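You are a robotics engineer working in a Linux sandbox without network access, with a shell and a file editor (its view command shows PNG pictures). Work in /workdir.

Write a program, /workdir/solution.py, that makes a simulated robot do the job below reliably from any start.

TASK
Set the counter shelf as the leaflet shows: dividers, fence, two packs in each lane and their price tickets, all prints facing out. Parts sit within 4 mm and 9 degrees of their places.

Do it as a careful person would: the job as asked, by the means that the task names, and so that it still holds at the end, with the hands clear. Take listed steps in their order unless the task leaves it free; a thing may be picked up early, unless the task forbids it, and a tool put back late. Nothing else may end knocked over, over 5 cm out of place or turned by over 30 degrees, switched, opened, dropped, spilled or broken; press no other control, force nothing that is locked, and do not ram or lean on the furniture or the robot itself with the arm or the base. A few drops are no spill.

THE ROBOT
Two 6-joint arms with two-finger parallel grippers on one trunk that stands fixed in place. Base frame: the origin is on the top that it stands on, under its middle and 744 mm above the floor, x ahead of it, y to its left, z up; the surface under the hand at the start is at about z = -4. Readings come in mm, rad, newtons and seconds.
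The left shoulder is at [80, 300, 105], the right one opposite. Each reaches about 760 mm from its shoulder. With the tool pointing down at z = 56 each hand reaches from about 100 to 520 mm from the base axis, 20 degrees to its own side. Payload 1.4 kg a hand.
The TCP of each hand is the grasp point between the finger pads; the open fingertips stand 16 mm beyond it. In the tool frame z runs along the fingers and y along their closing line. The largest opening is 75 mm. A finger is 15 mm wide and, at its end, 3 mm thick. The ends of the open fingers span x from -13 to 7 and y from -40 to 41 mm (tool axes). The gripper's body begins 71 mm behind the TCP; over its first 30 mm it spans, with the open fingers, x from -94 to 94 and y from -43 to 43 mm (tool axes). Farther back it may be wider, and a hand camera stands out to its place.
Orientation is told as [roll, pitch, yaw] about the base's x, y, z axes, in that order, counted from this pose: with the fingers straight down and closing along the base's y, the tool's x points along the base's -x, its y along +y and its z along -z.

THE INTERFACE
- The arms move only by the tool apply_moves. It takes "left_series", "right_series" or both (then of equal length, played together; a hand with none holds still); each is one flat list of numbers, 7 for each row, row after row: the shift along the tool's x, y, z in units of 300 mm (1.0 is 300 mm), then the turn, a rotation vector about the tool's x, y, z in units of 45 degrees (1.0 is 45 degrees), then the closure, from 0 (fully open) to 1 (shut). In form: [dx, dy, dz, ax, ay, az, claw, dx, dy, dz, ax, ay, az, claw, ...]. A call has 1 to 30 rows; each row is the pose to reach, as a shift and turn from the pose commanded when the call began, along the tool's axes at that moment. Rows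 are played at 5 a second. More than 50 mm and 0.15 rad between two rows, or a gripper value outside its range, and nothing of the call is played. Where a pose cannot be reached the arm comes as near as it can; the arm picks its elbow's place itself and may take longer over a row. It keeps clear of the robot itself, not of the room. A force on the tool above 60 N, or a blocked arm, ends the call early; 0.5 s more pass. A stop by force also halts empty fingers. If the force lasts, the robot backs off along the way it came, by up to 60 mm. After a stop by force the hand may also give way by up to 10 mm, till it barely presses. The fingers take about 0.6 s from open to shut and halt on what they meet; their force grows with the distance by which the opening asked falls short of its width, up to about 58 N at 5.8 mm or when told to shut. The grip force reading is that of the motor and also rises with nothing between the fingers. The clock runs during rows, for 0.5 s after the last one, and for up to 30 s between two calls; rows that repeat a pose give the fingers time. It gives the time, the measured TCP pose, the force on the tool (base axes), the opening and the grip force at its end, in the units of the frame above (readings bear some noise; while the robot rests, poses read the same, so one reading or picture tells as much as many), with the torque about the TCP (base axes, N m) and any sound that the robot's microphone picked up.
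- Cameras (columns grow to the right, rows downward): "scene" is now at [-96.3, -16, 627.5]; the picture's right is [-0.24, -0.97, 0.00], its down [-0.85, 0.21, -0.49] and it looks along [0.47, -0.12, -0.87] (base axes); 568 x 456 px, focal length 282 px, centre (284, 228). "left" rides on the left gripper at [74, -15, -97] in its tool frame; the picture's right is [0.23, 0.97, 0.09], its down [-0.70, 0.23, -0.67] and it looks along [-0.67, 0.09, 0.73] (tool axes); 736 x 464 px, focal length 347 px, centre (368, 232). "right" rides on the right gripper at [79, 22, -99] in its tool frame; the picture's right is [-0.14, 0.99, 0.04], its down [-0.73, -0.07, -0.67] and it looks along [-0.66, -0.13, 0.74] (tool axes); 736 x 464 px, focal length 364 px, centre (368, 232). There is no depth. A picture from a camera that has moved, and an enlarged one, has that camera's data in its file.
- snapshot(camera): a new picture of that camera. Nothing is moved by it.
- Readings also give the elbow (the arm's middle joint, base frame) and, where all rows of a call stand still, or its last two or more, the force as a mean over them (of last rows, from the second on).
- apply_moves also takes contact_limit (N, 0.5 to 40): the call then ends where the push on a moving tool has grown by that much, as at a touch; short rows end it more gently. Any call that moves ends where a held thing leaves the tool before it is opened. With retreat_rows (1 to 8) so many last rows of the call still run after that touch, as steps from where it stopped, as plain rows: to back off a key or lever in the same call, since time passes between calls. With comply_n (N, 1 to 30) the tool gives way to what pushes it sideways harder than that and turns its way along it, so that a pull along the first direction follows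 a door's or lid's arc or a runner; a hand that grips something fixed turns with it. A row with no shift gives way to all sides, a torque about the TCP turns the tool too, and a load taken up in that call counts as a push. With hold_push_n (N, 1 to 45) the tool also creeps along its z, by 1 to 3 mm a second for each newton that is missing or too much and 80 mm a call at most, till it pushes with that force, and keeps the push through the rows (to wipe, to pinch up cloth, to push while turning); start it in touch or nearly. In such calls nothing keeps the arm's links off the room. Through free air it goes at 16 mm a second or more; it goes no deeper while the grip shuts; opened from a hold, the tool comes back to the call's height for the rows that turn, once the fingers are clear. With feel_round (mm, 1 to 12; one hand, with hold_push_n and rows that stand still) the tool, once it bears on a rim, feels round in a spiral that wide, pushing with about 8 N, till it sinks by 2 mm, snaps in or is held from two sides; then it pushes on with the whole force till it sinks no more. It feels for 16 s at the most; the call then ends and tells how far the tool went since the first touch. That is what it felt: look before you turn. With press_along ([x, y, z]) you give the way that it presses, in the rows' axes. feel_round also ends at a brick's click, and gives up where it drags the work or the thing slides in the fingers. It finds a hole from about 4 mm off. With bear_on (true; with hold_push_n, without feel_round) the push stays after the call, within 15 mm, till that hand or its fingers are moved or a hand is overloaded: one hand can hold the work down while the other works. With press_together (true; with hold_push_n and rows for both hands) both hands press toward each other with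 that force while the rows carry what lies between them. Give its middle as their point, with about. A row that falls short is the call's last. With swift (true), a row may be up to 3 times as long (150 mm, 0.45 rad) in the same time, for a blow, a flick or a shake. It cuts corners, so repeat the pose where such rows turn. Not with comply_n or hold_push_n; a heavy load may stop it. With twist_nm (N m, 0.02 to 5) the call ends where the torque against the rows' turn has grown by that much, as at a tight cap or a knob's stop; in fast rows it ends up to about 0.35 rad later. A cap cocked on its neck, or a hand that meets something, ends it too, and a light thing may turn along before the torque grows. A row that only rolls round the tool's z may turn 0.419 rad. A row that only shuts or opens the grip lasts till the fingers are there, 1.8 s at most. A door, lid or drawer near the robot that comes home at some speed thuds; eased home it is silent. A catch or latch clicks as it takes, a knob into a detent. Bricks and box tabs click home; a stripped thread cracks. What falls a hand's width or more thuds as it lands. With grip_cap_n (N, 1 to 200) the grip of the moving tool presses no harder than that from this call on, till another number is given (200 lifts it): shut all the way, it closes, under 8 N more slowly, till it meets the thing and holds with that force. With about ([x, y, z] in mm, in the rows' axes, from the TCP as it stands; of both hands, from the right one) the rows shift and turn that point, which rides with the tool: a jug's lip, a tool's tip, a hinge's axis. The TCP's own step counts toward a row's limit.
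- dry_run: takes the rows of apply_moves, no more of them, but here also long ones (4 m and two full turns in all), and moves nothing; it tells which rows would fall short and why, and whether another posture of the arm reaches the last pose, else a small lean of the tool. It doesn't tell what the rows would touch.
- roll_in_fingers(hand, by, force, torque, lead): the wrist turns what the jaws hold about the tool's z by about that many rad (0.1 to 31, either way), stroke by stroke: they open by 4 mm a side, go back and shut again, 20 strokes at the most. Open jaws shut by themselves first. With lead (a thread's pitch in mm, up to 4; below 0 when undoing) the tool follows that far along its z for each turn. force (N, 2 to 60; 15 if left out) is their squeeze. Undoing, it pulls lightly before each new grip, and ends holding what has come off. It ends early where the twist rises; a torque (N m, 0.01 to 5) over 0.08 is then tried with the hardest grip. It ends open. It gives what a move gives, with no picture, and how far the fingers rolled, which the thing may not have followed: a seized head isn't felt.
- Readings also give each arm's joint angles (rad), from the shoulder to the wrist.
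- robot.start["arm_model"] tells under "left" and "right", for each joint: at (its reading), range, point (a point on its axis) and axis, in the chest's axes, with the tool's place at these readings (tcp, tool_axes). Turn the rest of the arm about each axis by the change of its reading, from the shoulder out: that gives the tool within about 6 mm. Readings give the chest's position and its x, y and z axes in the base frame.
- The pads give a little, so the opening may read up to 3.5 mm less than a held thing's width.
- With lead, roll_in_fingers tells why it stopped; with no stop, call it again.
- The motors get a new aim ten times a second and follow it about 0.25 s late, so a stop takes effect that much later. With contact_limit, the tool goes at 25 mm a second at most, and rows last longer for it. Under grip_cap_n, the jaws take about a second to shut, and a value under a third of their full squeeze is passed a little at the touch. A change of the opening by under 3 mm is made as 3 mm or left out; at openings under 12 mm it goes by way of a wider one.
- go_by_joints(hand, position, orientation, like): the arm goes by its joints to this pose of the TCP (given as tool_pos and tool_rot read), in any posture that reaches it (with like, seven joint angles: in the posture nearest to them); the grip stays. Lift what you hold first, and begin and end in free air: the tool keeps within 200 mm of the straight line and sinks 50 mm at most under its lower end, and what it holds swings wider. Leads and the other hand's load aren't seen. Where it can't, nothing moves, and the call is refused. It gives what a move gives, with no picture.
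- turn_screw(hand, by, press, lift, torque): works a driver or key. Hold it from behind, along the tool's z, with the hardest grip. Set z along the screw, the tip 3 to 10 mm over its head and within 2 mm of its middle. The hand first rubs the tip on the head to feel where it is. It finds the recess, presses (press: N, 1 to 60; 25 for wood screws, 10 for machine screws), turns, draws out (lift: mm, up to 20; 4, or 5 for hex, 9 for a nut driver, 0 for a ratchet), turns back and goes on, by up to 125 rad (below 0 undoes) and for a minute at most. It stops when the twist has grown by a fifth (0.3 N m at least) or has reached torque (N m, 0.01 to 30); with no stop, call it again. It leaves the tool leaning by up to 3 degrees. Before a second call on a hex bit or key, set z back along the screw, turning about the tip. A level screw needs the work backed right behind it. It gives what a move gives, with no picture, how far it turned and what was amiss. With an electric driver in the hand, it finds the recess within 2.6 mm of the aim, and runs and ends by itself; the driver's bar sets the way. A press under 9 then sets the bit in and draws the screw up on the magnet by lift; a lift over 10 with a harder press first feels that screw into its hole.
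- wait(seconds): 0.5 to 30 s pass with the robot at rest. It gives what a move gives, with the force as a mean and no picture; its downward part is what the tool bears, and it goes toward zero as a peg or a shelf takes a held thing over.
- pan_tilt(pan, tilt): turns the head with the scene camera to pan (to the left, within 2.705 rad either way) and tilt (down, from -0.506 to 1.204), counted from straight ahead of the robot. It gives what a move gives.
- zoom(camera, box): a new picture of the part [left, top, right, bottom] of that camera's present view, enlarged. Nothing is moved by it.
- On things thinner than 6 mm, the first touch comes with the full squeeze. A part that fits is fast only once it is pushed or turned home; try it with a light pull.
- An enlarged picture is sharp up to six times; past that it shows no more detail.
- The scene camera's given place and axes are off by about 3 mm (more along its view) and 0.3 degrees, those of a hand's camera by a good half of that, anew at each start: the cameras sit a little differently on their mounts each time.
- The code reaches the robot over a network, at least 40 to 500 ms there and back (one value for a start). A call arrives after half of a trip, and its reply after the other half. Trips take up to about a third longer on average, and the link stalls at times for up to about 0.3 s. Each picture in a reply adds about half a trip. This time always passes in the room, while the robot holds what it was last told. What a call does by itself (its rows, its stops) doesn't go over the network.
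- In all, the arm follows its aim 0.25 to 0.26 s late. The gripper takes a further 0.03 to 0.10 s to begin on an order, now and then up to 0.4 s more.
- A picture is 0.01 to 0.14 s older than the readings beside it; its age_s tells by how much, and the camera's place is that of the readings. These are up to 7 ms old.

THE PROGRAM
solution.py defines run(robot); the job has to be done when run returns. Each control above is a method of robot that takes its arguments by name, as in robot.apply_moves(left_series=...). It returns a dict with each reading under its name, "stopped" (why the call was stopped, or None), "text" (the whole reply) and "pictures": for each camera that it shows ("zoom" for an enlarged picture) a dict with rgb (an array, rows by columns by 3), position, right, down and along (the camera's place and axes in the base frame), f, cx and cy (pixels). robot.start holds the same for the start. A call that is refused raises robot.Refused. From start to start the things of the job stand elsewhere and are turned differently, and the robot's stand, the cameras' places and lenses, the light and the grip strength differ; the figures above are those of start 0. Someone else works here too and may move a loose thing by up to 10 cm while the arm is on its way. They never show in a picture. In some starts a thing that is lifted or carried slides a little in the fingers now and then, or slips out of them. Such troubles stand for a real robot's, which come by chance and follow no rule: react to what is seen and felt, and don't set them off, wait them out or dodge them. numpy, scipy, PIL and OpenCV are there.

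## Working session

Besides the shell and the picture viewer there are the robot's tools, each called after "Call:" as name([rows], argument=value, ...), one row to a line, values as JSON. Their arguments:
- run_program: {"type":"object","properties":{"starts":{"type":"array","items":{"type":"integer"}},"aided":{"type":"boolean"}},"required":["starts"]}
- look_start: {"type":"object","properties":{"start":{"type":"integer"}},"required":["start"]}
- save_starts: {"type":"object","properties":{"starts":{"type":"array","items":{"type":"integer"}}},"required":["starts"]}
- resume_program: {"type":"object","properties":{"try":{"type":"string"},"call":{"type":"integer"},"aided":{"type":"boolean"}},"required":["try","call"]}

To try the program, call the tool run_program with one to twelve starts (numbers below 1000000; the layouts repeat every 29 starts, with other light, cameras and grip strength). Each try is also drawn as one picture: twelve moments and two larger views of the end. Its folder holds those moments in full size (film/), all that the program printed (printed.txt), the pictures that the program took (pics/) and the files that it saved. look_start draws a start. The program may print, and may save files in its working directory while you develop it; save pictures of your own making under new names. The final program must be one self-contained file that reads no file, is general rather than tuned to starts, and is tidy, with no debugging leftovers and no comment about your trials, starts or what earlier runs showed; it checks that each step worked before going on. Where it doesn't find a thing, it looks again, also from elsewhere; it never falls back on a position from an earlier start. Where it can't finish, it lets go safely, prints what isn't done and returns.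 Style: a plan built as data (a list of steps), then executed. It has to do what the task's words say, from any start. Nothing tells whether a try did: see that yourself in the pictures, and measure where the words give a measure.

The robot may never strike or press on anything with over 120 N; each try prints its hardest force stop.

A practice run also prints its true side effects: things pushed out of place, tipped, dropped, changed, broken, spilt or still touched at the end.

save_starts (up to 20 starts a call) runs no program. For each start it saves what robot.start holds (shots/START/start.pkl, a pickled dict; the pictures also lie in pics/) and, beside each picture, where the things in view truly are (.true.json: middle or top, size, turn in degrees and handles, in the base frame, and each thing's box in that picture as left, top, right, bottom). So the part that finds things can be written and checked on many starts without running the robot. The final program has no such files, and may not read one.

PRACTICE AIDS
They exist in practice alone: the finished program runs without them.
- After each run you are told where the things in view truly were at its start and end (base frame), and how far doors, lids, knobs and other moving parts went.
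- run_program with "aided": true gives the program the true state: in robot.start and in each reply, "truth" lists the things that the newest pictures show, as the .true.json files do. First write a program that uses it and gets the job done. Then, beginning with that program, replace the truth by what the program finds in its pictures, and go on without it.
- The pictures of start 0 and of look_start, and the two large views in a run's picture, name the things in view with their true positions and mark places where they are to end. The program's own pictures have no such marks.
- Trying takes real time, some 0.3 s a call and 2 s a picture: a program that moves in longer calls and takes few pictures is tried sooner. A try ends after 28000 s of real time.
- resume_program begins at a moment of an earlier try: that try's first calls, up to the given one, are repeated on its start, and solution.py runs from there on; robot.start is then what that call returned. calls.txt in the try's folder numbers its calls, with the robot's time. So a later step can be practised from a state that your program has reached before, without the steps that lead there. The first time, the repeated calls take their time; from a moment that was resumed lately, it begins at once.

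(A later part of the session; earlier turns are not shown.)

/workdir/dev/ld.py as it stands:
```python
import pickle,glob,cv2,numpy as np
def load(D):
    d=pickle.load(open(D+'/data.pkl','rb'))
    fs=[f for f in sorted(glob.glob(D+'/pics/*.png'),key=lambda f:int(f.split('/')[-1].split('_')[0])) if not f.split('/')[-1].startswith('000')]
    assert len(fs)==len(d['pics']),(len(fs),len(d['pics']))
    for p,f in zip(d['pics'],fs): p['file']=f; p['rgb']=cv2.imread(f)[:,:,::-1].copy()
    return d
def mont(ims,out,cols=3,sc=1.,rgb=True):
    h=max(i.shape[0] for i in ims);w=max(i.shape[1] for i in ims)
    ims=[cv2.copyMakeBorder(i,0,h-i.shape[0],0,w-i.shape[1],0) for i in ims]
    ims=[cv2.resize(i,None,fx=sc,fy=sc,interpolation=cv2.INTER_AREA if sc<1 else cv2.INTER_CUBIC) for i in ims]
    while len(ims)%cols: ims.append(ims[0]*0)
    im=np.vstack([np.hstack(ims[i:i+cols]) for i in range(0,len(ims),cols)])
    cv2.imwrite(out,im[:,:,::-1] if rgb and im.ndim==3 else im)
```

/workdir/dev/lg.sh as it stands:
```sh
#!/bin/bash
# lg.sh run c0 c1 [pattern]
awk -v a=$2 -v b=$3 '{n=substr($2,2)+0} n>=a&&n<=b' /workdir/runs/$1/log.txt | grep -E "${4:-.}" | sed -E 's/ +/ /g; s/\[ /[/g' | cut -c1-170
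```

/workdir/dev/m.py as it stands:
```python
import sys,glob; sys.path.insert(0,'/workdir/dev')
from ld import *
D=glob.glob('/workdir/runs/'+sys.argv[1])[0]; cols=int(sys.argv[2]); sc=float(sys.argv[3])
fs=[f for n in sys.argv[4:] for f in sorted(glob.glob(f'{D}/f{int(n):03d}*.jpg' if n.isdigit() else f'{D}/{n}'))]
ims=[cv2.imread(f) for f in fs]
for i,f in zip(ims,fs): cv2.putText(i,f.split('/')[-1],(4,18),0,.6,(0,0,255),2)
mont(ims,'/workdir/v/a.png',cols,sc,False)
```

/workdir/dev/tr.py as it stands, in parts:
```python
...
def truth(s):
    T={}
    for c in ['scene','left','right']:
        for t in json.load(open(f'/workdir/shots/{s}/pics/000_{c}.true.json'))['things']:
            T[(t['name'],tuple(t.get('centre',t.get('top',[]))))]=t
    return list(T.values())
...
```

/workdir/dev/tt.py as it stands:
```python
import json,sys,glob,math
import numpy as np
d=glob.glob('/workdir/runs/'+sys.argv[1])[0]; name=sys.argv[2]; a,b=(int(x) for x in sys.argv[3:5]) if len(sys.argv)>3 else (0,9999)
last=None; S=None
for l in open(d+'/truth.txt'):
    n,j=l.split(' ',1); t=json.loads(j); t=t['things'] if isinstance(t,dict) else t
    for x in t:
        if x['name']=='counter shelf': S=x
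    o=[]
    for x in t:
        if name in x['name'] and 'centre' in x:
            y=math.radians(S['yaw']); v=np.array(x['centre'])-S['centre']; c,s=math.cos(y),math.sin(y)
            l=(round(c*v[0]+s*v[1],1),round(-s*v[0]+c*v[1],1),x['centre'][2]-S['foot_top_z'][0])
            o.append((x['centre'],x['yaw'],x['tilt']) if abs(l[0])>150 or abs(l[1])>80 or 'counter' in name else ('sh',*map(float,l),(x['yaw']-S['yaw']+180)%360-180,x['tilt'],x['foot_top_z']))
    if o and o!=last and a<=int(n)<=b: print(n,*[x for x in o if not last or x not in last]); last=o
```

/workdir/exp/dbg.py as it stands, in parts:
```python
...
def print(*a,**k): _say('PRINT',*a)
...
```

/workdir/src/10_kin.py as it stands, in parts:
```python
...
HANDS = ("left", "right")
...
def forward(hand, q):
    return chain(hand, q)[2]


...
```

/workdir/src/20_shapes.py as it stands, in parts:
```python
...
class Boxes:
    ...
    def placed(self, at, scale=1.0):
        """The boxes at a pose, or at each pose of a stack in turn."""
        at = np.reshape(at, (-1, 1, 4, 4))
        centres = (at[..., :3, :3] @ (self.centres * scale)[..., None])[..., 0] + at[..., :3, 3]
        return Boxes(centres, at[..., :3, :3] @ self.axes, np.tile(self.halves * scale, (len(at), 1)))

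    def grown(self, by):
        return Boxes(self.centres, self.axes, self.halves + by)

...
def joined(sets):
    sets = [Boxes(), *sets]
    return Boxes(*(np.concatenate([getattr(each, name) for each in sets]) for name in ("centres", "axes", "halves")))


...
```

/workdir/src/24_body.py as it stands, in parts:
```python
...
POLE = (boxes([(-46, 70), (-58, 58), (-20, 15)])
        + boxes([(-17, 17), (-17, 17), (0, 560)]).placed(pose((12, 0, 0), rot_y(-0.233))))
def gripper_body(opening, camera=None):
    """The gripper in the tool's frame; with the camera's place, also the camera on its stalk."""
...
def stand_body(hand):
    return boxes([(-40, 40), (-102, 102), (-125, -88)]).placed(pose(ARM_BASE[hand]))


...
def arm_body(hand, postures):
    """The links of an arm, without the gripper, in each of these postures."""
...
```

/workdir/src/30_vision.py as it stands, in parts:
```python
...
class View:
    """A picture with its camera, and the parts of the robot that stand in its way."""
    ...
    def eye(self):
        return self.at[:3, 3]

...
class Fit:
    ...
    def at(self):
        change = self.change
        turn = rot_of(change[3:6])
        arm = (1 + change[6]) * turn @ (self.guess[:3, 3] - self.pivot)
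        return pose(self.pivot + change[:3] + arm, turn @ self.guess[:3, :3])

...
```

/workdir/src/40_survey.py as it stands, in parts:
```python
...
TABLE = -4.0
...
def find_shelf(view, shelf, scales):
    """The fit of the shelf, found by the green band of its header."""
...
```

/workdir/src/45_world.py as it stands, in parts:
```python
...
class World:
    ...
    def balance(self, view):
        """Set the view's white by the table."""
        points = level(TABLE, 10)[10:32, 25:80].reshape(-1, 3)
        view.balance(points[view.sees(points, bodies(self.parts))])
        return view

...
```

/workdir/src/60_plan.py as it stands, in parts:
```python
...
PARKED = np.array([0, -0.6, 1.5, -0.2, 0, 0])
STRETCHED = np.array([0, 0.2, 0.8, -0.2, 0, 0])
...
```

View /workdir/v/a.png

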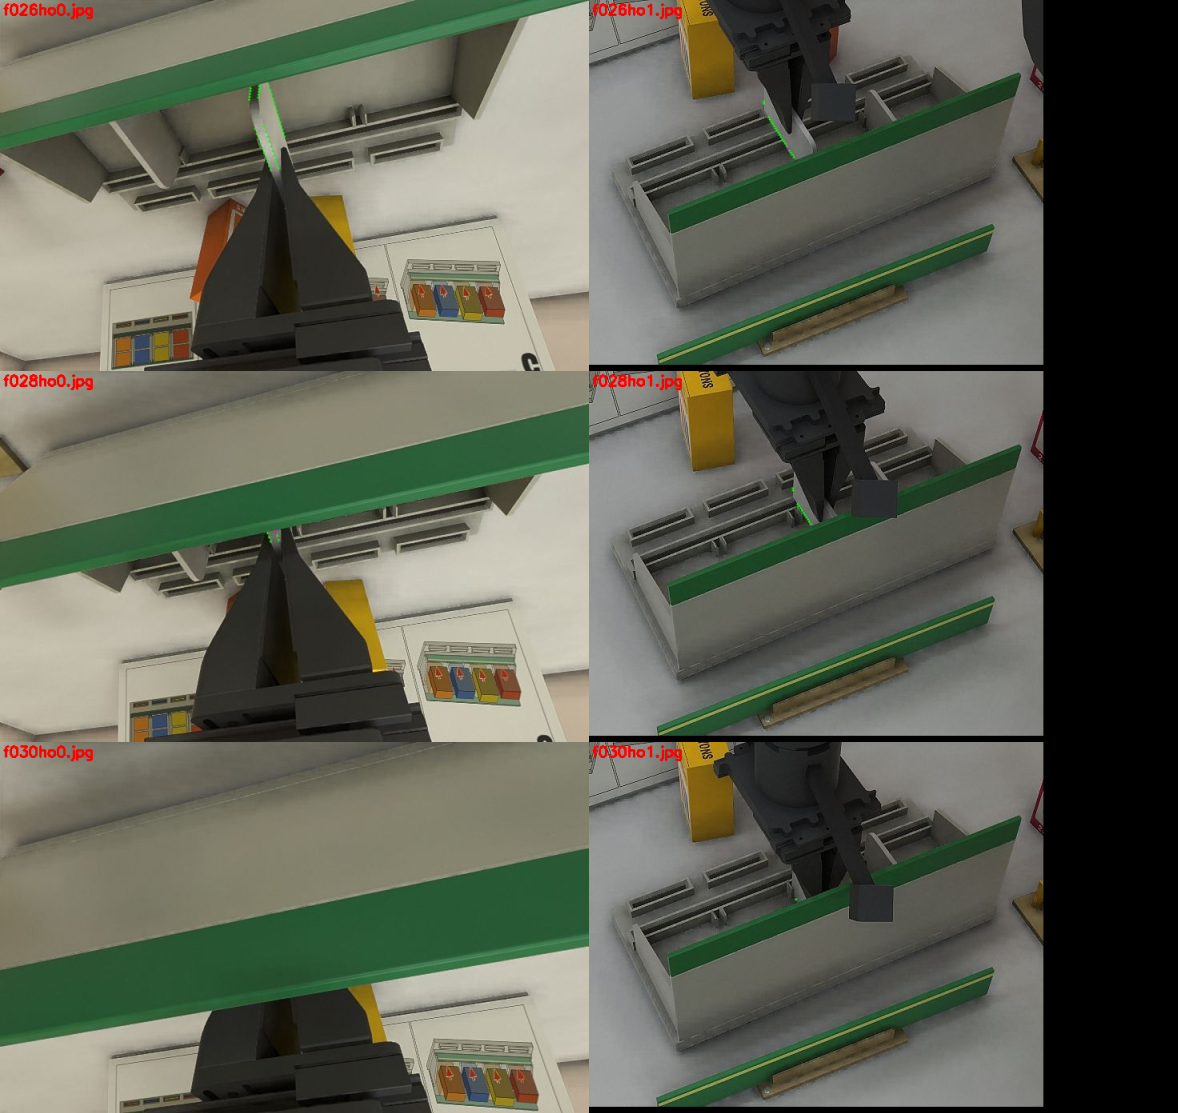

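```bash
cd /workdir && dev/lg.sh 025_start5 38 50; python dev/tt.py 025_start5 divider 0 140 | head -20;  python dev/tt.py 025_start5 counter; dev/lg.sh 025_start5 70 183 'MOVE|hold|watch|PRINT|glide'
```

```text
 59 c39 locate l True #6 s0.77/1024 [0.5 0.9 3.7 -0.7 0.1 0.3]
 59 c40 watch #7 s0.77/1024 [0.5 0.9 0.3]
 59 c40 MOVE divider ('left', 'shelf', 3.4, [286.0, 434.0], [395.0, 240.0], 'z', [-0.21, -0.0, -0.98], 'y', [-0.0, -1.0, -0.0])
 69 c43 open 21.7 21.1 0.0
 69 c44 locate l True s0.55/828 [-2.4 1. 1.9 0.2 -0.1 0.6]
 69 c44 refit divider True #9 s0.60/123 [1.8 -0.2 0.2 -0.2 -0. -0.3] front 0.0 False
 72 c45 glide 3 off [0.5 -0.4 0.5] trim [0. 0. 0.3]
 72 c46 locate l True s0.58/749 [0.9 1.2 1.3 0.3 0.1 0.2]
 72 c46 refit divider True #10 s0.59/123 [-0.3 0.2 0.1 -0.2 -0. 0.2] front 0.0 False
 76 c47 glide 6 off [-0.7 -1.1 -0.6] trim [-0.1 0.1 0.2]
 76 c48 locate l True s0.55/576 [0.3 -0. 0.5 0.2 0.2 0.1]
 76 c48 refit divider False #11 s0.42/116 [0.9 0. 0.5 -0.2 0. -0.2] front 0.0 False
 76 c48 PRINT Setback: the divider is not where it was.
 81 c49 glide 12 off [-1. 0.6 -1.7] trim [0.1 0.5 0.3]
1 ([286.0, 426.0, 23.0], -95.0, 0) ([252.0, 388.0, 23.0], -89.0, 0) ([257.0, 352.0, 23.0], -82.0, 0)
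82 ([286.0, 427.0, 23.0], -95.0, 1)
83 ([286.0, 428.0, 39.0], -95.0, 1)
84 ([286.0, 428.0, 45.0], -95.0, 1)
86 ('sh', -67.0, 0.2, 101.0, 0.0, 1, [72.0, 119.0])
89 ('sh', -66.6, 22.2, 70.0, 0.0, 0, [42.0, 88.0])
92 ('sh', -66.6, 22.2, 62.0, 0.0, 0, [34.0, 80.0])
93 ('sh', -66.6, 22.2, 52.0, 0.0, 0, [24.0, 70.0])
94 ('sh', -66.6, 22.2, 43.0, 0.0, 0, [15.0, 61.0])
95 ('sh', -66.6, 22.2, 39.0, 0.0, 0, [11.0, 57.0])
96 ('sh', -66.6, 22.2, 39.0, 0.0, 0, [11.0, 56.0])
99 ('sh', -66.6, 22.2, 38.0, 0.0, 0, [11.0, 56.0])
113 ('sh', -66.6, 21.2, 72.0, 0.0, 0, [44.0, 90.0])
114 ('sh', -66.9, 5.2, 83.0, 0.0, 1, [55.0, 102.0])
116 ('sh', -69.1, -4.8, 88.0, 0.0, 2, [59.0, 107.0])
119 ('sh', -66.6, 22.2, 71.0, -1.0, 0, [43.0, 89.0])
122 ('sh', -66.6, 23.2, 69.0, -1.0, 0, [42.0, 87.0])
125 ('sh', -66.6, 23.2, 68.0, -1.0, 1, [39.0, 86.0])
128 ('sh', -67.6, 23.2, 68.0, -1.0, 1, [39.0, 86.0])
131 ('sh', -67.6, 23.2, 60.0, -1.0, 1, [31.0, 78.0])
1 ([372.0, 165.0, 58.0], -89.0, 0)
131 ([373.0, 165.0, 58.0], -89.0, 0)
133 ([374.0, 165.0, 58.0], -90.0, 0)
134 ([376.0, 166.0, 58.0], -90.0, 0)
137 ([377.0, 166.0, 58.0], -90.0, 0)
142 ([377.0, 166.0, 58.0], -91.0, 0)
148 ([378.0, 166.0, 58.0], -91.0, 0)
154 ([379.0, 166.0, 58.0], -91.0, 0)
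157 ([380.0, 166.0, 58.0], -92.0, 0)
158 ([382.0, 166.0, 58.0], -92.0, 0)
165 ([383.0, 166.0, 58.0], -92.0, 0)
168 ([383.0, 166.0, 58.0], -93.0, 0)
174 ([384.0, 166.0, 58.0], -93.0, 0)
177 ([385.0, 166.0, 58.0], -93.0, 0)
179 ([386.0, 166.0, 58.0], -93.0, 0)
180 ([388.0, 166.0, 58.0], -94.0, 0)
181 ([389.0, 166.0, 58.0], -94.0, 0)
183 ([389.0, 166.0, 58.0], -95.0, 0)
 95 c73 MOVE divider ('left', 'shelf', 3.4, [287.0, 434.0], [395.0, 240.0], 'z', [-0.21, -0.0, -0.98], 'y', [-0.0, -1.0, -0.0])
 106 c78 glide 5 off [-0.5 -0.3 0.1] trim [0.1 0.5 0.3]
 110 c80 glide 6 off [-0. 0.6 -0.2] trim [0.2 0.6 0.3]
 116 c83 glide 6 off [-0.5 0.5 -1.1] trim [0.2 0.4 0.5]
 120 c88 hold #17 s0.77/91 [2.6 -0.1 -2.9 -0.1 -0.1 -0.1] foot-target [23.2 1.4 65. 0.8 0.7 0. ] F [-0.5, 1.3, 1.4]
 125 c89 glide 10 off [-1.4 -0. 0.2] trim [0.4 0.2 0.7]
 125 c91 hold #19 s0.72/92 [2.5 0.3 -2.7 -0. -0.2 -0.1] foot-target [1. 0.8 34.4 -0.1 -0.3 -0.3] F [-0.9, -0.3, 0.8]
 129 c92 glide 4 off [-0.5 0.5 0.3] trim [1. 0.3 0.7]
 132 c93 glide 4 off [-0.4 0.1 -0.4] trim [1. 0.3 0.7]
 135 c94 glide 4 off [-1.2 -0.3 -1.1] trim [1. 0.3 0.7]
 138 c95 glide 4 off [-0.4 0.3 3.9] trim [1. 0.3 0.7]
 141 c96 glide 3 off [-0.2 0. 6.3] trim [1. 0.3 0.7]
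 141 c98 hold #21 s0.83/80 [2.4 0.3 -2.7 0.1 -0.5 -0.1] foot-target [0.2 0.6 2.5 0.2 0.7 -0.3] F [-0.5, -1.0, 1.9]
 148 c100 glide 12 off [0.6 1.2 -0.7] trim [1. 0.3 0.3]
 148 c103 MOVE divider ('left', 'shelf', 0.6, [394.0, 239.0], [396.0, 239.0], 'z', [-0.59, -0.0, -0.81], 'y', [-0.0, -1.0, -0.0])
 157 c108 glide 5 off [0.7 -0.2 -0.5] trim [1. 0.3 0.3]
 161 c110 glide 7 off [1.8 0.4 -0.8] trim [0.8 0.3 0.3]
 168 c113 glide 12 off [-0.7 -0.1 -0.5] trim [-0.2 0.2 0.5]
 171 c118 hold #29 s0.65/117 [1.6 0. -3.2 -0. 0.9 0. ] foot-target [28. -2.3 52. -0.1 -1.6 0.3] F [-0.8, 0.3, -3.0]
 175 c119 glide 9 off [-0.1 -0.1 -0.5] trim [0. 0.2 0.6]
 175 c121 hold #31 s0.63/118 [1.7 0.1 -3.4 0. 0.8 0.1] foot-target [3.1 1.1 35.1 0.1 -0.2 -0.2] F [0.9, 1.0, 0.0]
 178 c122 glide 1 off [-2.8 -0.3 -1.3] trim [0.1 0.2 0.6]
 178 c124 hold #33 s0.65/116 [1.6 0.1 -3.5 0. 0.8 0.2] foot-target [2.8 0.6 33.8 -0.2 -0.3 -0.3] F [-1.8, 0.8, -1.2]
 182 c125 glide 1 off [-1.8 -0.8 -2.3] trim [1.8 0.3 0.7]
 182 c127 hold #35 s0.67/117 [1.7 0.1 -3.5 0. 0.6 0.2] foot-target [2.9 0.9 31.9 -0.1 -0.8 -0.3] F [-2.4, 0.2, -1.5]
 184 c128 glide 1 off [-2.9 -0.6 -3. ] trim [2.8 0.6 1. ]
 184 c130 hold #37 s0.69/114 [1.7 0.1 -3.7 -0. 0.6 0.2] foot-target [2.7 0.1 31.9 -0.2 -0.9 -0.2] F [-0.8, -0.2, -0.3]
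 188 c131 glide 3 off [-1.5 -0.1 -1.4] trim [4.6 0.7 1.5]
 191 c132 glide 4 off [-1.1 -0.8 -1.9] trim [4.6 0.7 1.5]
 194 c133 glide 3 off [-0.4 -0.3 -1.5] trim [4.6 0.7 1.5]
 197 c134 glide 3 off [2.8 -0.7 3.3] trim [4.6 0.7 1.5]
 200 c135 glide 3 off [3. -0.9 6.2] trim [4.6 0.7 1.5]
 200 c136 watch #38 s0.88/875 [4. 0.7 -1.2]
 200 c136 PRINT Setback: the shelf has been moved.
 205 c137 glide 12 off [1.1 1.1 -0.3] trim [4.6 0.7 1.5]
 205 c138 MOVE divider ('left', 'shelf', 0.6, None, [402.0, 240.0], 'z', [-0.59, -0.0, -0.81], 'y', [-0.0, -1.0, -0.0])
 206 c141 hold #41 s0.69/121 [3.1 0.2 -3.3 -0.1 0.7 0.2] foot-target [17.5 -3.6 55. 0.3 -0.2 0.4] F [2.4, 0.7, -0.9]
 211 c142 glide 7 off [1.2 0.1 0.5] trim [4.6 0.7 1.5]
 211 c144 hold #43 s0.69/132 [1.8 0.1 -3.4 -0.1 0.7 0.1] foot-target [2.5 2.1 36. -0.1 -1.2 -0.5] F [-1.0, 0.0, 0.0]
 214 c145 glide 1 off [-2.1 1.2 -1.6] trim [4.1 0.7 1.4]
 214 c147 hold #45 s0.70/120 [1.7 0.1 -3.4 -0.1 0.5 0.2] foot-target [1.9 -1.7 33.4 -0.2 -0.9 -0.3] F [-2.0, 0.4, -1.5]
 217 c148 glide 1 off [-1.7 1.1 -2.1] trim [5. 0.3 1.6]
 217 c150 hold #47 s0.70/121 [1.5 0.1 -3.5 -0.1 0.5 0.3] foot-target [1.5 -1.4 32.8 -0.2 -1.4 -0.3] F [-2.3, -0.1, -1.2]
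 220 c151 glide 1 off [-1.6 0.4 -0.8] trim [5. -0.2 1.8]
 220 c153 hold #49 s0.70/123 [1.7 0.1 -3.3 -0.1 0.1 0.3] foot-target [0.7 -0.1 33.7 -0. -0.9 -0.7] F [-2.7, 0.7, -0.7]
 224 c154 glide 4 off [-0.9 0.3 0.1] trim [5. -0.3 1.9]
 227 c155 glide 4 off [0. 0.1 -0.3] trim [5. -0.3 1.9]
 230 c156 glide 4 off [-0.1 -0.7 1.6] trim [5. -0.3 1.9]
 233 c157 glide 5 off [0.4 -0.8 3.9] trim [5. -0.3 1.9]
 236 c158 glide 3 off [2.4 -1.6 5.9] trim [5. -0.3 1.9]
 236 c159 watch #50 s0.89/875 [3.5 0.3 -1.1]
 236 c159 PRINT Setback: the shelf has been moved.
 241 c160 glide 12 off [0.9 -0.1 -1.3] trim [5. -0.3 1.9]
 241 c161 watch #51 s0.88/888 [0.7 0. -0.2]
 241 c161 MOVE divider ('left', 'shelf', 0.6, None, [410.0, 240.0], 'z', [-0.59, -0.0, -0.81], 'y', [-0.0, -1.0, -0.0])
 243 c164 hold #54 s0.71/130 [2.7 0.2 -3.1 -0.2 0.7 0.3] foot-target [13.5 -2.4 64.1 -0.1 1.2 0.4] F [-0.3, 0.2, -1.6]
 247 c165 glide 9 off [0.2 0. 1. ] trim [5. -0.3 1.9]
 247 c167 hold #56 s0.65/131 [1.7 0.2 -3.4 -0.2 0.7 0.2] foot-target [2. 0.9 37.3 -0.2 -0.9 -0.3] F [-0.6, -1.2, 0.8]
 250 c168 glide 1 off [-1.7 -1.1 -1.3] trim [4.9 -0.3 1.8]
 250 c170 hold #58 s0.66/129 [1.7 0.1 -3.4 -0.1 0.4 0.3] foot-target [1.5 1.5 33.7 0.1 -0.9 -0.5] F [-0.3, -0.4, 1.0]
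 253 c171 glide 1 off [-1.8 -0.7 -1.6] trim [5. 0.1 1.9]
 253 c173 hold #60 s0.66/130 [1.9 0.1 -3.5 -0.1 0.2 0.3] foot-target [1.4 0.9 33. -0.1 -1.1 -0.5] F [-4.2, 0.6, -1.2]
 256 c174 glide 1 off [-1. -0.4 -1.1] trim [5. 0.3 2.1]
 256 c176 hold #62 s0.68/132 [1.9 0.1 -3.4 -0.2 -0.2 0.4] foot-target [0.7 -0. 32.8 -0.2 -1.1 -0.7] F [-2.8, 0.0, -0.1]
 260 c177 glide 3 off [-1.4 -0.2 -1.3] trim [5. 0.4 2.2]
 263 c178 glide 4 off [-0.7 -0.3 -0.4] trim [5. 0.4 2.2]
 266 c179 glide 4 off [0.1 -0.5 -0.6] trim [5. 0.4 2.2]
 270 c180 glide 4 off [2.6 -1.1 3. ] trim [5. 0.4 2.2]
 273 c181 glide 3 off [3.7 -0.9 5.8] trim [5. 0.4 2.2]
 273 c182 watch #63 s0.89/871 [5.1 0.3 -1.5]
 273 c182 PRINT Setback: the shelf has been moved.
 278 c183 glide 12 off [1.1 0.2 -1.2] trim [5. 0.4 2.2]
```

```bash
cd /workdir && dev/lg.sh 025_start5 95 104; python dev/m.py '025_start5' 2 0.9 9 11 23 33; python - <<'E'
import json
for l in open('/workdir/runs/025_start5/truth.txt'):
    n,j=l.split(' ',1)
    t=json.loads(j); t=t['things'] if isinstance(t,dict) else t
    print([ (x['name'],x['size']) for x in t][:6]); break
E
```

```text
 138 c95 glide 4 off [-0.4 0.3 3.9] trim [1. 0.3 0.7]
 141 c96 glide 3 off [-0.2 0. 6.3] trim [1. 0.3 0.7]
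 141 c98 locate l True s0.73/366 [0.2 1.2 -0.4 0.2 0.1 -0. ]
 141 c98 shelf #20 s0.74/356 [0.2 0.1 -0.3 0.1 0.1 0.1]
 141 c98 hold #21 s0.83/80 [2.4 0.3 -2.7 0.1 -0.5 -0.1] foot-target [0.2 0.6 2.5 0.2 0.7 -0.3] F [-0.5, -1.0, 1.9]
 143 c99 open 10.7 10.2 0.1
 148 c100 glide 12 off [0.6 1.2 -0.7] trim [1. 0.3 0.3]
 148 c102 locate l True s0.77/410 [-0.5 1.3 -0.5 0. 0. 0. ]
 148 c102 shelf #22 s0.76/288 [0.2 0.2 -0.2 0. 0.1 -0. ]
 148 c102 refit divider True #23 s0.89/137 [-0.5 -0.4 0.3 0. -0.1 0. ] front 0.0 [-66.8 20.2 41.3 0.7 0.5 -90.1]
 148 c103 MOVE divider ('left', 'shelf', 0.6, [394.0, 239.0], [396.0, 239.0], 'z', [-0.59, -0.0, -0.81], 'y', [-0.0, -1.0, -0.0])
[('counter shelf', [282.0, 136.0, 126.0]), ('shelf divider', [4.0, 83.0, 45.0]), ('shelf divider', [4.0, 83.0, 45.0]), ('shelf divider', [4.0, 83.0, 45.0]), ('front fence', [267.0, 4.0, 34.0]), ('tape pack', [51.0, 38.0, 77.0])]
```

View /workdir/v/a.png

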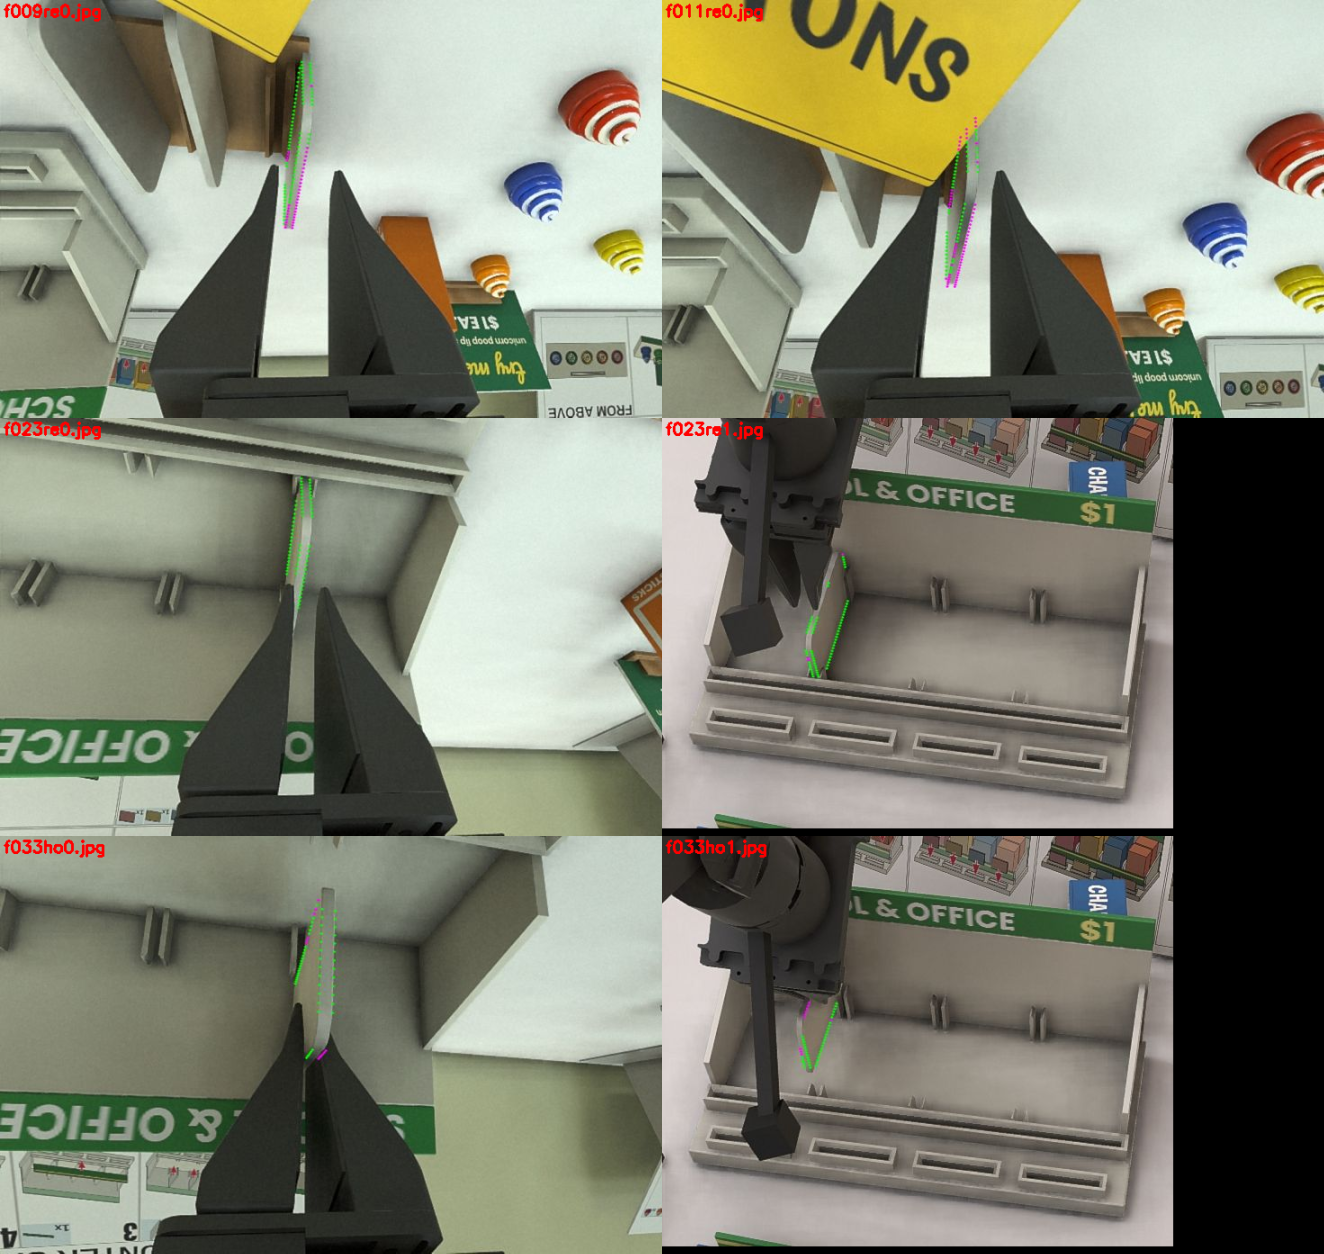

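```bash
cd /workdir && ls runs/025_start5 | grep -v jpg; head -30 runs/025_start5/calls.txt | cut -c1-200; ls runs/025_start5/pics | head -50 | tr '\n' ' '; cat runs/025_start5/pics/$(ls runs/025_start5/pics | grep left.json | sed -n 3p); echo; tail -22 runs/025_start5/log.txt | head -5; cat dev/ld.py
```

```text
calls.txt
film
film.png
log.txt
pics
printed.txt
solution.py
truth.txt
1 0.9 s go_by_joints
2 1.8 s go_by_joints
3 6.4 s apply_moves
4 11.0 s apply_moves
5 12.1 s apply_moves
6 13.1 s apply_moves
7 13.9 s apply_moves
8 14.7 s apply_moves
9 14.8 s zoom
10 15.0 s zoom
11 15.1 s zoom
12 15.3 s zoom
13 15.4 s zoom
14 15.6 s zoom
15 15.7 s zoom
16 15.8 s zoom
17 16.0 s zoom
18 16.1 s zoom
19 16.3 s zoom
20 16.4 s zoom
21 16.6 s zoom
22 16.7 s zoom
23 16.9 s zoom
24 17.0 s zoom
25 17.2 s snapshot
26 28.9 s apply_moves
27 29.7 s apply_moves
28 29.8 s zoom
29 36.1 s apply_moves
30 36.2 s snapshot
000_left.json 000_left.png 000_right.json 000_right.png 000_scene.json 000_scene.png 011_zoom.json 011_zoom.png 012_zoom.json 012_zoom.png 013_zoom.json 013_zoom.png 014_zoom.json 014_zoom.png 015_zoom.json 015_zoom.png 016_zoom.json 016_zoom.png 017_zoom.json 017_zoom.png 018_zoom.json 018_zoom.png 019_zoom.json 019_zoom.png 020_zoom.json 020_zoom.png 021_zoom.json 021_zoom.png 022_zoom.json 022_zoom.png 023_zoom.json 023_zoom.png 024_zoom.json 024_zoom.png 025_zoom.json 025_zoom.png 026_zoom.json 026_zoom.png 027_scene.json 027_scene.png 031_zoom.json 031_zoom.png 034_left.json 034_left.png 036_left.json 036_left.png 039_left.json 039_left.png 041_left.json 041_left.png {"position": [298.6, 240.9, 332.1], "right": [-0.9203, -0.0397, -0.3893], "down": [-0.18, 0.9263, 0.331], "along": [0.3474, 0.3747, -0.8596], "f": 405.6, "cx": 368.0, "cy": 232.0, "age_s": 0.025}
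   273 c182   watch #63 s0.89/871 [ 5.1  0.3 -1.5]
   273 c182 PRINT Setback: the shelf has been moved.
   278 c183   glide 12 off [ 1.1  0.2 -1.2] trim [5.  0.4 2.2]
   278 c183 STEP divider None False
   284 c185 left [  7.8  13.5 -18.3 -20.9  43.6 -73.2   3.8  -2.9  -8.5  -5.1  -0.   -6.7  -7.8  -0.9  -0.6   0.2  -1.5   0.8   3.9   5.2]
import pickle,glob,cv2,numpy as np
def load(D):
    d=pickle.load(open(D+'/data.pkl','rb'))
    fs=[f for f in sorted(glob.glob(D+'/pics/*.png'),key=lambda f:int(f.split('/')[-1].split('_')[0])) if not f.split('/')[-1].startswith('000')]
    assert len(fs)==len(d['pics']),(len(fs),len(d['pics']))
    for p,f in zip(d['pics'],fs): p['file']=f; p['rgb']=cv2.imread(f)[:,:,::-1].copy()
    return d
def mont(ims,out,cols=3,sc=1.,rgb=True):
    h=max(i.shape[0] for i in ims);w=max(i.shape[1] for i in ims)
    ims=[cv2.copyMakeBorder(i,0,h-i.shape[0],0,w-i.shape[1],0) for i in ims]
    ims=[cv2.resize(i,None,fx=sc,fy=sc,interpolation=cv2.INTER_AREA if sc<1 else cv2.INTER_CUBIC) for i in ims]
    while len(ims)%cols: ims.append(ims[0]*0)
    im=np.vstack([np.hstack(ims[i:i+cols]) for i in range(0,len(ims),cols)])
    cv2.imwrite(out,im[:,:,::-1] if rgb and im.ndim==3 else im)
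```

```bash
cd /workdir && cat > dev/r1.py <<'E'
from lib import *
import json
def pic(f):
    p=json.load(open(f[:-3]+'json')); p['rgb']=cv2.imread(f)[:,:,::-1].copy(); return p
def pics(run): return sorted(glob.glob(f'runs/{run}/pics/*.png'),key=lambda f:int(f.split('/')[-1].split('_')[0]))[3:]
def truth0(run,c=0):
    for l in open(f'runs/{run}/truth.txt'):
        n,j=l.split(' ',1)
        if int(n)>=c: t=json.loads(j); return t['things'] if isinstance(t,dict) else t
def rbody(q): return POLE+joined(stand_body(h)+arm_body(h,q).grown(5)+gripper_body(75,np.array([80,0,-98.])).placed(forward(h,q)).grown(2) for h in HANDS)
def surveys(run):
    F=pics(run); out=[]
    for i,f in enumerate(F):
        if 'scene' in f:
            T=[pic(g) for g in F[i-16:i]]; q=(PARKED,STRETCHED)[len(out)%2]
            out.append((View({**T[0],'rgb':np.vstack([np.hstack([t['rgb'] for t in T[4*r:4*r+4]]) for r in range(4)])},blockers=rbody(q)),View(pic(f),blockers=rbody(q))))
            yield out[-1]
if __name__=='__main__':
  for s in sys.argv[2:]:
    run=f'{sys.argv[1]}_start{s}'; v,o=next(surveys(run)); W=World(); W.balance(v)
    fit=find_shelf(v,W.shelf,(0.93, 0.97, 1.01, 1.05, 1.09)); t=truth0(run)[0]; ws=(v.eye[2]-TABLE)/(v.eye[2]-t['foot_top_z'][0])
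    print(s,fit and (round(fit.support,2),fit.seen,round(fit.scale,3)),'true',round(t['size'][0]/285.6*ws,3),fit and fit.at[:2,3],(np.array(t['centre'][:2])-v.eye[:2])*ws+v.eye[:2])
E
python dev/r1.py 025 0 1 2 3 4 5 6 7 8 10 11 14
```

```text
0 (0.83, 1159, np.float64(0.942)) true 0.942 [ 303.73 -159.23] [ 297. -155.]
1 (0.84, 1017, np.float64(1.037)) true 1.036 [351.42 -63.31] [347.79 -63.33]
2 (0.83, 1008, np.float64(0.936)) true 0.936 [ 364.6  -149.07] [ 364.19 -148.18]
3 (0.92, 1114, np.float64(1.018)) true 1.033 [ 289.34 -267.38] [ 287.54 -270.49]
4 (0.79, 896, np.float64(1.087)) true 1.083 [338.79  54.8 ] [330.94  58.2 ]
5 (0.89, 1114, np.float64(0.991)) true 0.986 [374.99 171.66] [371.27 164.76]
6 (0.94, 1039, np.float64(1.021)) true 1.017 [304.32 -27.62] [302.92 -35.11]
7 (0.93, 1060, np.float64(1.058)) true 1.063 [326.93 -60.58] [324.34 -62.92]
8 (0.94, 1150, np.float64(0.931)) true 0.936 [342.2  171.74] [340.26 171.08]
10 (0.94, 1113, np.float64(0.955)) true 0.951 [369.   -24.36] [369.82 -23.85]
11 (0.92, 1111, np.float64(1.041)) true 1.033 [ 319.8  -255.47] [ 315.71 -258.28]
14 (0.9, 1107, np.float64(0.977)) true 0.978 [ 277.85 -385.26] [ 272.6  -388.79]
```

```bash
cd /workdir && dev/lg.sh 025_start6 100 200 'MOVE|hold|watch|PRINT|glide|refit|open' | head -60; python dev/tt.py 025_start6 divider 100 162
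```

```text
 165 c100 MOVE divider ('left', 'relay', 6.8, [253.0, 276.0], [176.0, 592.0], 'z', [0.0, 0.0, -1.0], 'y', [-0.0, -1.0, -0.0])
 171 c103 open 18.0 17.2 0.1
 171 c104 refit divider True #34 s0.88/109 [-0.9 0.2 0.1 -0.2 0. 0.6] front 0.0 False
 175 c105 glide 4 off [-0.6 -0.7 0.2] trim [-0.1 0.3 0.3]
 175 c106 refit divider True #35 s0.75/110 [0.9 0.1 0.2 -0.2 0.1 0.3] front 0.0 False
 179 c107 glide 7 off [-0.7 -0.1 -0.3] trim [0. 0.5 0.2]
 179 c108 refit divider True #36 s0.66/108 [0.4 0. 0.1 0.2 0. -0.1] front 0.0 False
 181 c109 open 0 3.3 35.5
 184 c110 glide 6 off [0.6 -0.1 0.2] trim [0.3 0.5 0.5]
 189 c115 hold #38 s0.84/64 [-0.1 -0.3 -2.1 0.2 0.5 -0.1] foot-target [5.4 0.1 29. -0. -0.9 -0.4] F [-1.3, -3.5, -0.7]
 193 c116 glide 4 off [-0.8 -0.4 -0.4] trim [0.1 0.5 0.4]
 193 c118 hold #40 s0.84/64 [-0. -0.2 -2.2 0.2 0.5 -0.1] foot-target [0.9 -0.5 17.1 -0. -0.2 0.2] F [-1.6, -2.2, -2.0]
 196 c119 glide 4 off [0.4 0.8 0. ] trim [0.3 0.6 0.5]
 200 c120 glide 4 off [0.3 0.6 6.5] trim [0.3 0.6 0.5]
 203 c121 glide 4 off [0.3 0.9 9.6] trim [0.3 0.6 0.5]
 203 c123 hold #42 s0.87/64 [0.1 -0.3 -2.3 0.2 0.7 -0.2] foot-target [-1.1 -0.3 5.7 -0.2 0.4 0.1] F [-0.5, -1.5, 4.3]
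 206 c124 glide 3 off [0.5 -0.4 -1.4] trim [0.3 0.6 0.5]
 206 c126 hold #44 s0.86/64 [0.1 -0.3 -2.4 0.2 0.8 -0.2] foot-target [0.4 0.8 16.1 0.2 -0.3 0.1] F [0.6, -0.3, 0.6]
 210 c127 glide 4 off [0.2 1.4 1.4] trim [0.2 0.8 0.8]
 213 c128 glide 5 off [0.6 1.8 6.8] trim [0.2 0.8 0.8]
 217 c129 glide 4 off [0.1 1.5 9.7] trim [0.2 0.8 0.8]
 217 c131 hold #46 s0.84/64 [0.1 -0.3 -2.5 0.3 0.9 -0.2] foot-target [-1.8 -0.9 5.8 -0.4 0.7 0.1] F [-0.3, -0.6, 4.5]
 220 c132 glide 3 off [0.7 0.7 -0.7] trim [0.2 0.8 0.8]
 220 c134 hold #48 s0.85/64 [0.2 -0.3 -2.6 0.2 0.9 -0.2] foot-target [-1. 1.4 16.8 -0.1 0. 0. ] F [0.8, 3.5, 0.5]
 224 c135 glide 4 off [0.3 1.3 0.9] trim [-0.1 0.6 0.9]
 227 c136 glide 5 off [0.2 1. 7. ] trim [-0.1 0.6 0.9]
 231 c137 glide 5 off [0.2 0.9 9.5] trim [-0.1 0.6 0.9]
 231 c139 hold #50 s0.87/64 [0.2 -0.3 -2.7 0.2 1.1 -0.2] foot-target [-1.2 0.9 5.6 -0.1 0.6 0. ] F [-0.2, -0.6, 4.5]
 234 c140 glide 4 off [0.5 -0.1 0.2] trim [-0.1 0.6 0.9]
 234 c142 hold #52 s0.87/64 [0.2 -0.3 -2.7 0.2 1. -0.3] foot-target [-0.2 -0.8 17.6 -0. -0. -0.2] F [0.2, 0.5, 0.1]
 238 c143 glide 4 off [0.5 0.5 -0. ] trim [-0.2 0.6 0.8]
 241 c144 glide 4 off [0.2 1.3 7.5] trim [-0.2 0.6 0.8]
 241 c146 hold #54 s0.87/64 [0.2 -0.3 -2.8 0.2 1.2 -0.3] foot-target [-1.5 -1.8 6.6 -0.2 0.4 0. ] F [0.7, 1.5, 5.7]
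 245 c147 glide 3 off [-0.4 0.6 -0.1] trim [-0.2 0.6 0.8]
 245 c149 hold #56 s0.85/64 [0.1 -0.3 -2.9 0.2 1.2 -0.3] foot-target [1.4 -0.7 17.3 -0.2 -0. 0. ] F [0.3, 0.0, -0.2]
 248 c150 glide 4 off [-0.2 1.3 0.5] trim [-0.1 0.4 0.9]
 252 c151 glide 4 off [-0.5 1.3 7.4] trim [-0.1 0.4 0.9]
 252 c153 hold #58 s0.85/64 [0.2 -0.3 -3. 0.2 1.2 -0.2] foot-target [0.4 -1.2 6.5 -0.2 0.9 0.2] F [-0.1, 1.2, 3.7]
 255 c154 glide 3 off [-0.3 0.3 0.1] trim [-0.1 0.4 0.9]
 255 c156 hold #60 s0.86/64 [0.2 -0.4 -3. 0.2 1.2 -0.2] foot-target [-1.9 -0.4 17.5 0. 0. 0. ] F [-0.5, -1.9, -1.1]
 259 c157 glide 4 off [-0.2 1.4 1.2] trim [-0. 0.3 0.8]
 262 c158 glide 5 off [-0.6 0.6 7.5] trim [-0. 0.3 0.8]
 262 c160 hold #62 s0.87/64 [0.2 -0.4 -3.1 0.2 1.2 -0.2] foot-target [-2.2 -1. 6.6 -0.2 0.3 0.2] F [0.0, 0.4, 2.7]
 262 c160 PRINT Setback: the divider doesn't go into its place.
 266 c161 glide 6 off [-0.2 0.4 -1.3] trim [-0. 0.3 0.8]
 266 c162 MOVE divider ('left', 'relay', 6.5, None, [176.0, 592.0], 'z', [0.0, 0.0, -1.0], 'y', [-0.0, -1.0, -0.0])
 268 c165 hold #65 s0.84/64 [0.4 -0.4 -3.4 0.2 1. -0.3] foot-target [1.2 -0.1 28.2 -0.1 -0.4 0.1] F [0.4, 0.6, -1.5]
 272 c166 glide 3 off [0.5 -0.4 0.5] trim [-0. 0.3 0.8]
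 272 c168 hold #67 s0.85/64 [0.4 -0.4 -3.5 0.2 1. -0.3] foot-target [-0. 0.6 17.9 0. 0.1 0. ] F [-0.9, -2.2, -1.6]
 276 c169 glide 4 off [0. 0.9 -0.2] trim [-0.2 0.4 0.8]
 279 c170 glide 4 off [0. 0.6 7.8] trim [-0.2 0.4 0.8]
 279 c172 hold #69 s0.86/64 [0.4 -0.4 -3.5 0.2 1.1 -0.2] foot-target [-0.8 -0.4 6.9 -0.1 0.4 0.2] F [0.7, 2.0, 5.1]
 282 c173 glide 3 off [-0. 0.1 -0.8] trim [-0.2 0.4 0.8]
 282 c175 hold #71 s0.86/64 [0.4 -0.4 -3.6 0.2 1.2 -0.2] foot-target [0. -0. 16.6 0. -0.1 0. ] F [0.0, 1.2, -0.1]
 286 c176 glide 4 off [-0.4 0.3 -0.2] trim [-0.2 0.4 0.9]
 289 c177 glide 4 off [-0.1 0.5 7.5] trim [-0.2 0.4 0.9]
 289 c179 hold #73 s0.86/64 [0.4 -0.4 -3.7 0.2 1.2 -0.2] foot-target [-0.6 -0.4 6.6 -0.2 0.4 0. ] F [0.1, 2.1, 5.6]
 292 c180 glide 3 off [-0.4 0.4 -0.6] trim [-0.2 0.4 0.9]
 292 c182 hold #75 s0.86/64 [0.4 -0.5 -3.7 0.2 1.2 -0.2] foot-target [-0.1 0.7 16.8 -0. 0.1 0. ] F [-0.9, -0.4, -1.3]
 296 c183 glide 4 off [-0.5 1.2 0.2] trim [-0. 0.3 1. ]
100 ([250.0, 266.0, 28.0], -97.0, 0) ('sh', 0.2, 23.2, 39.0, 0.0, 0, [15.0, 61.0]) ('sh', -69.3, 22.7, 39.0, -1.0, 0, [15.0, 61.0])
109 ([250.0, 266.0, 28.0], -96.0, 1)
110 ([251.0, 266.0, 45.0], -97.0, 0)
111 ([249.0, 266.0, 49.0], -97.0, 1)
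113 ([173.0, 574.0, 45.0], -31.0, 1)
116 ([176.0, 578.0, 33.0], -30.0, 0)
119 ([177.0, 579.0, 24.0], -30.0, 0)
120 ([176.0, 579.0, 22.0], -30.0, 1)
121 ([176.0, 578.0, 22.0], -30.0, 0)
124 ([177.0, 578.0, 32.0], -30.0, 0)
127 ([177.0, 579.0, 25.0], -30.0, 0)
128 ([177.0, 580.0, 22.0], -30.0, 1)
129 ([177.0, 579.0, 22.0], -30.0, 1)
132 ([178.0, 578.0, 32.0], -30.0, 0)
135 ([178.0, 579.0, 25.0], -30.0, 1)
136 ([178.0, 579.0, 22.0], -30.0, 1)
137 ([178.0, 578.0, 22.0], -30.0, 1)
140 ([176.0, 578.0, 33.0], -31.0, 0)
143 ([176.0, 579.0, 24.0], -31.0, 0)
144 ([176.0, 579.0, 22.0], -30.0, 1)
147 ([175.0, 577.0, 33.0], -30.0, 0)
150 ([176.0, 578.0, 24.0], -30.0, 1)
151 ([176.0, 577.0, 23.0], -30.0, 1)
154 ([177.0, 580.0, 33.0], -30.0, 0)
157 ([178.0, 581.0, 25.0], -31.0, 1)
158 ([177.0, 580.0, 22.0], -30.0, 1)
161 ([177.0, 581.0, 38.0], -30.0, 1)
```

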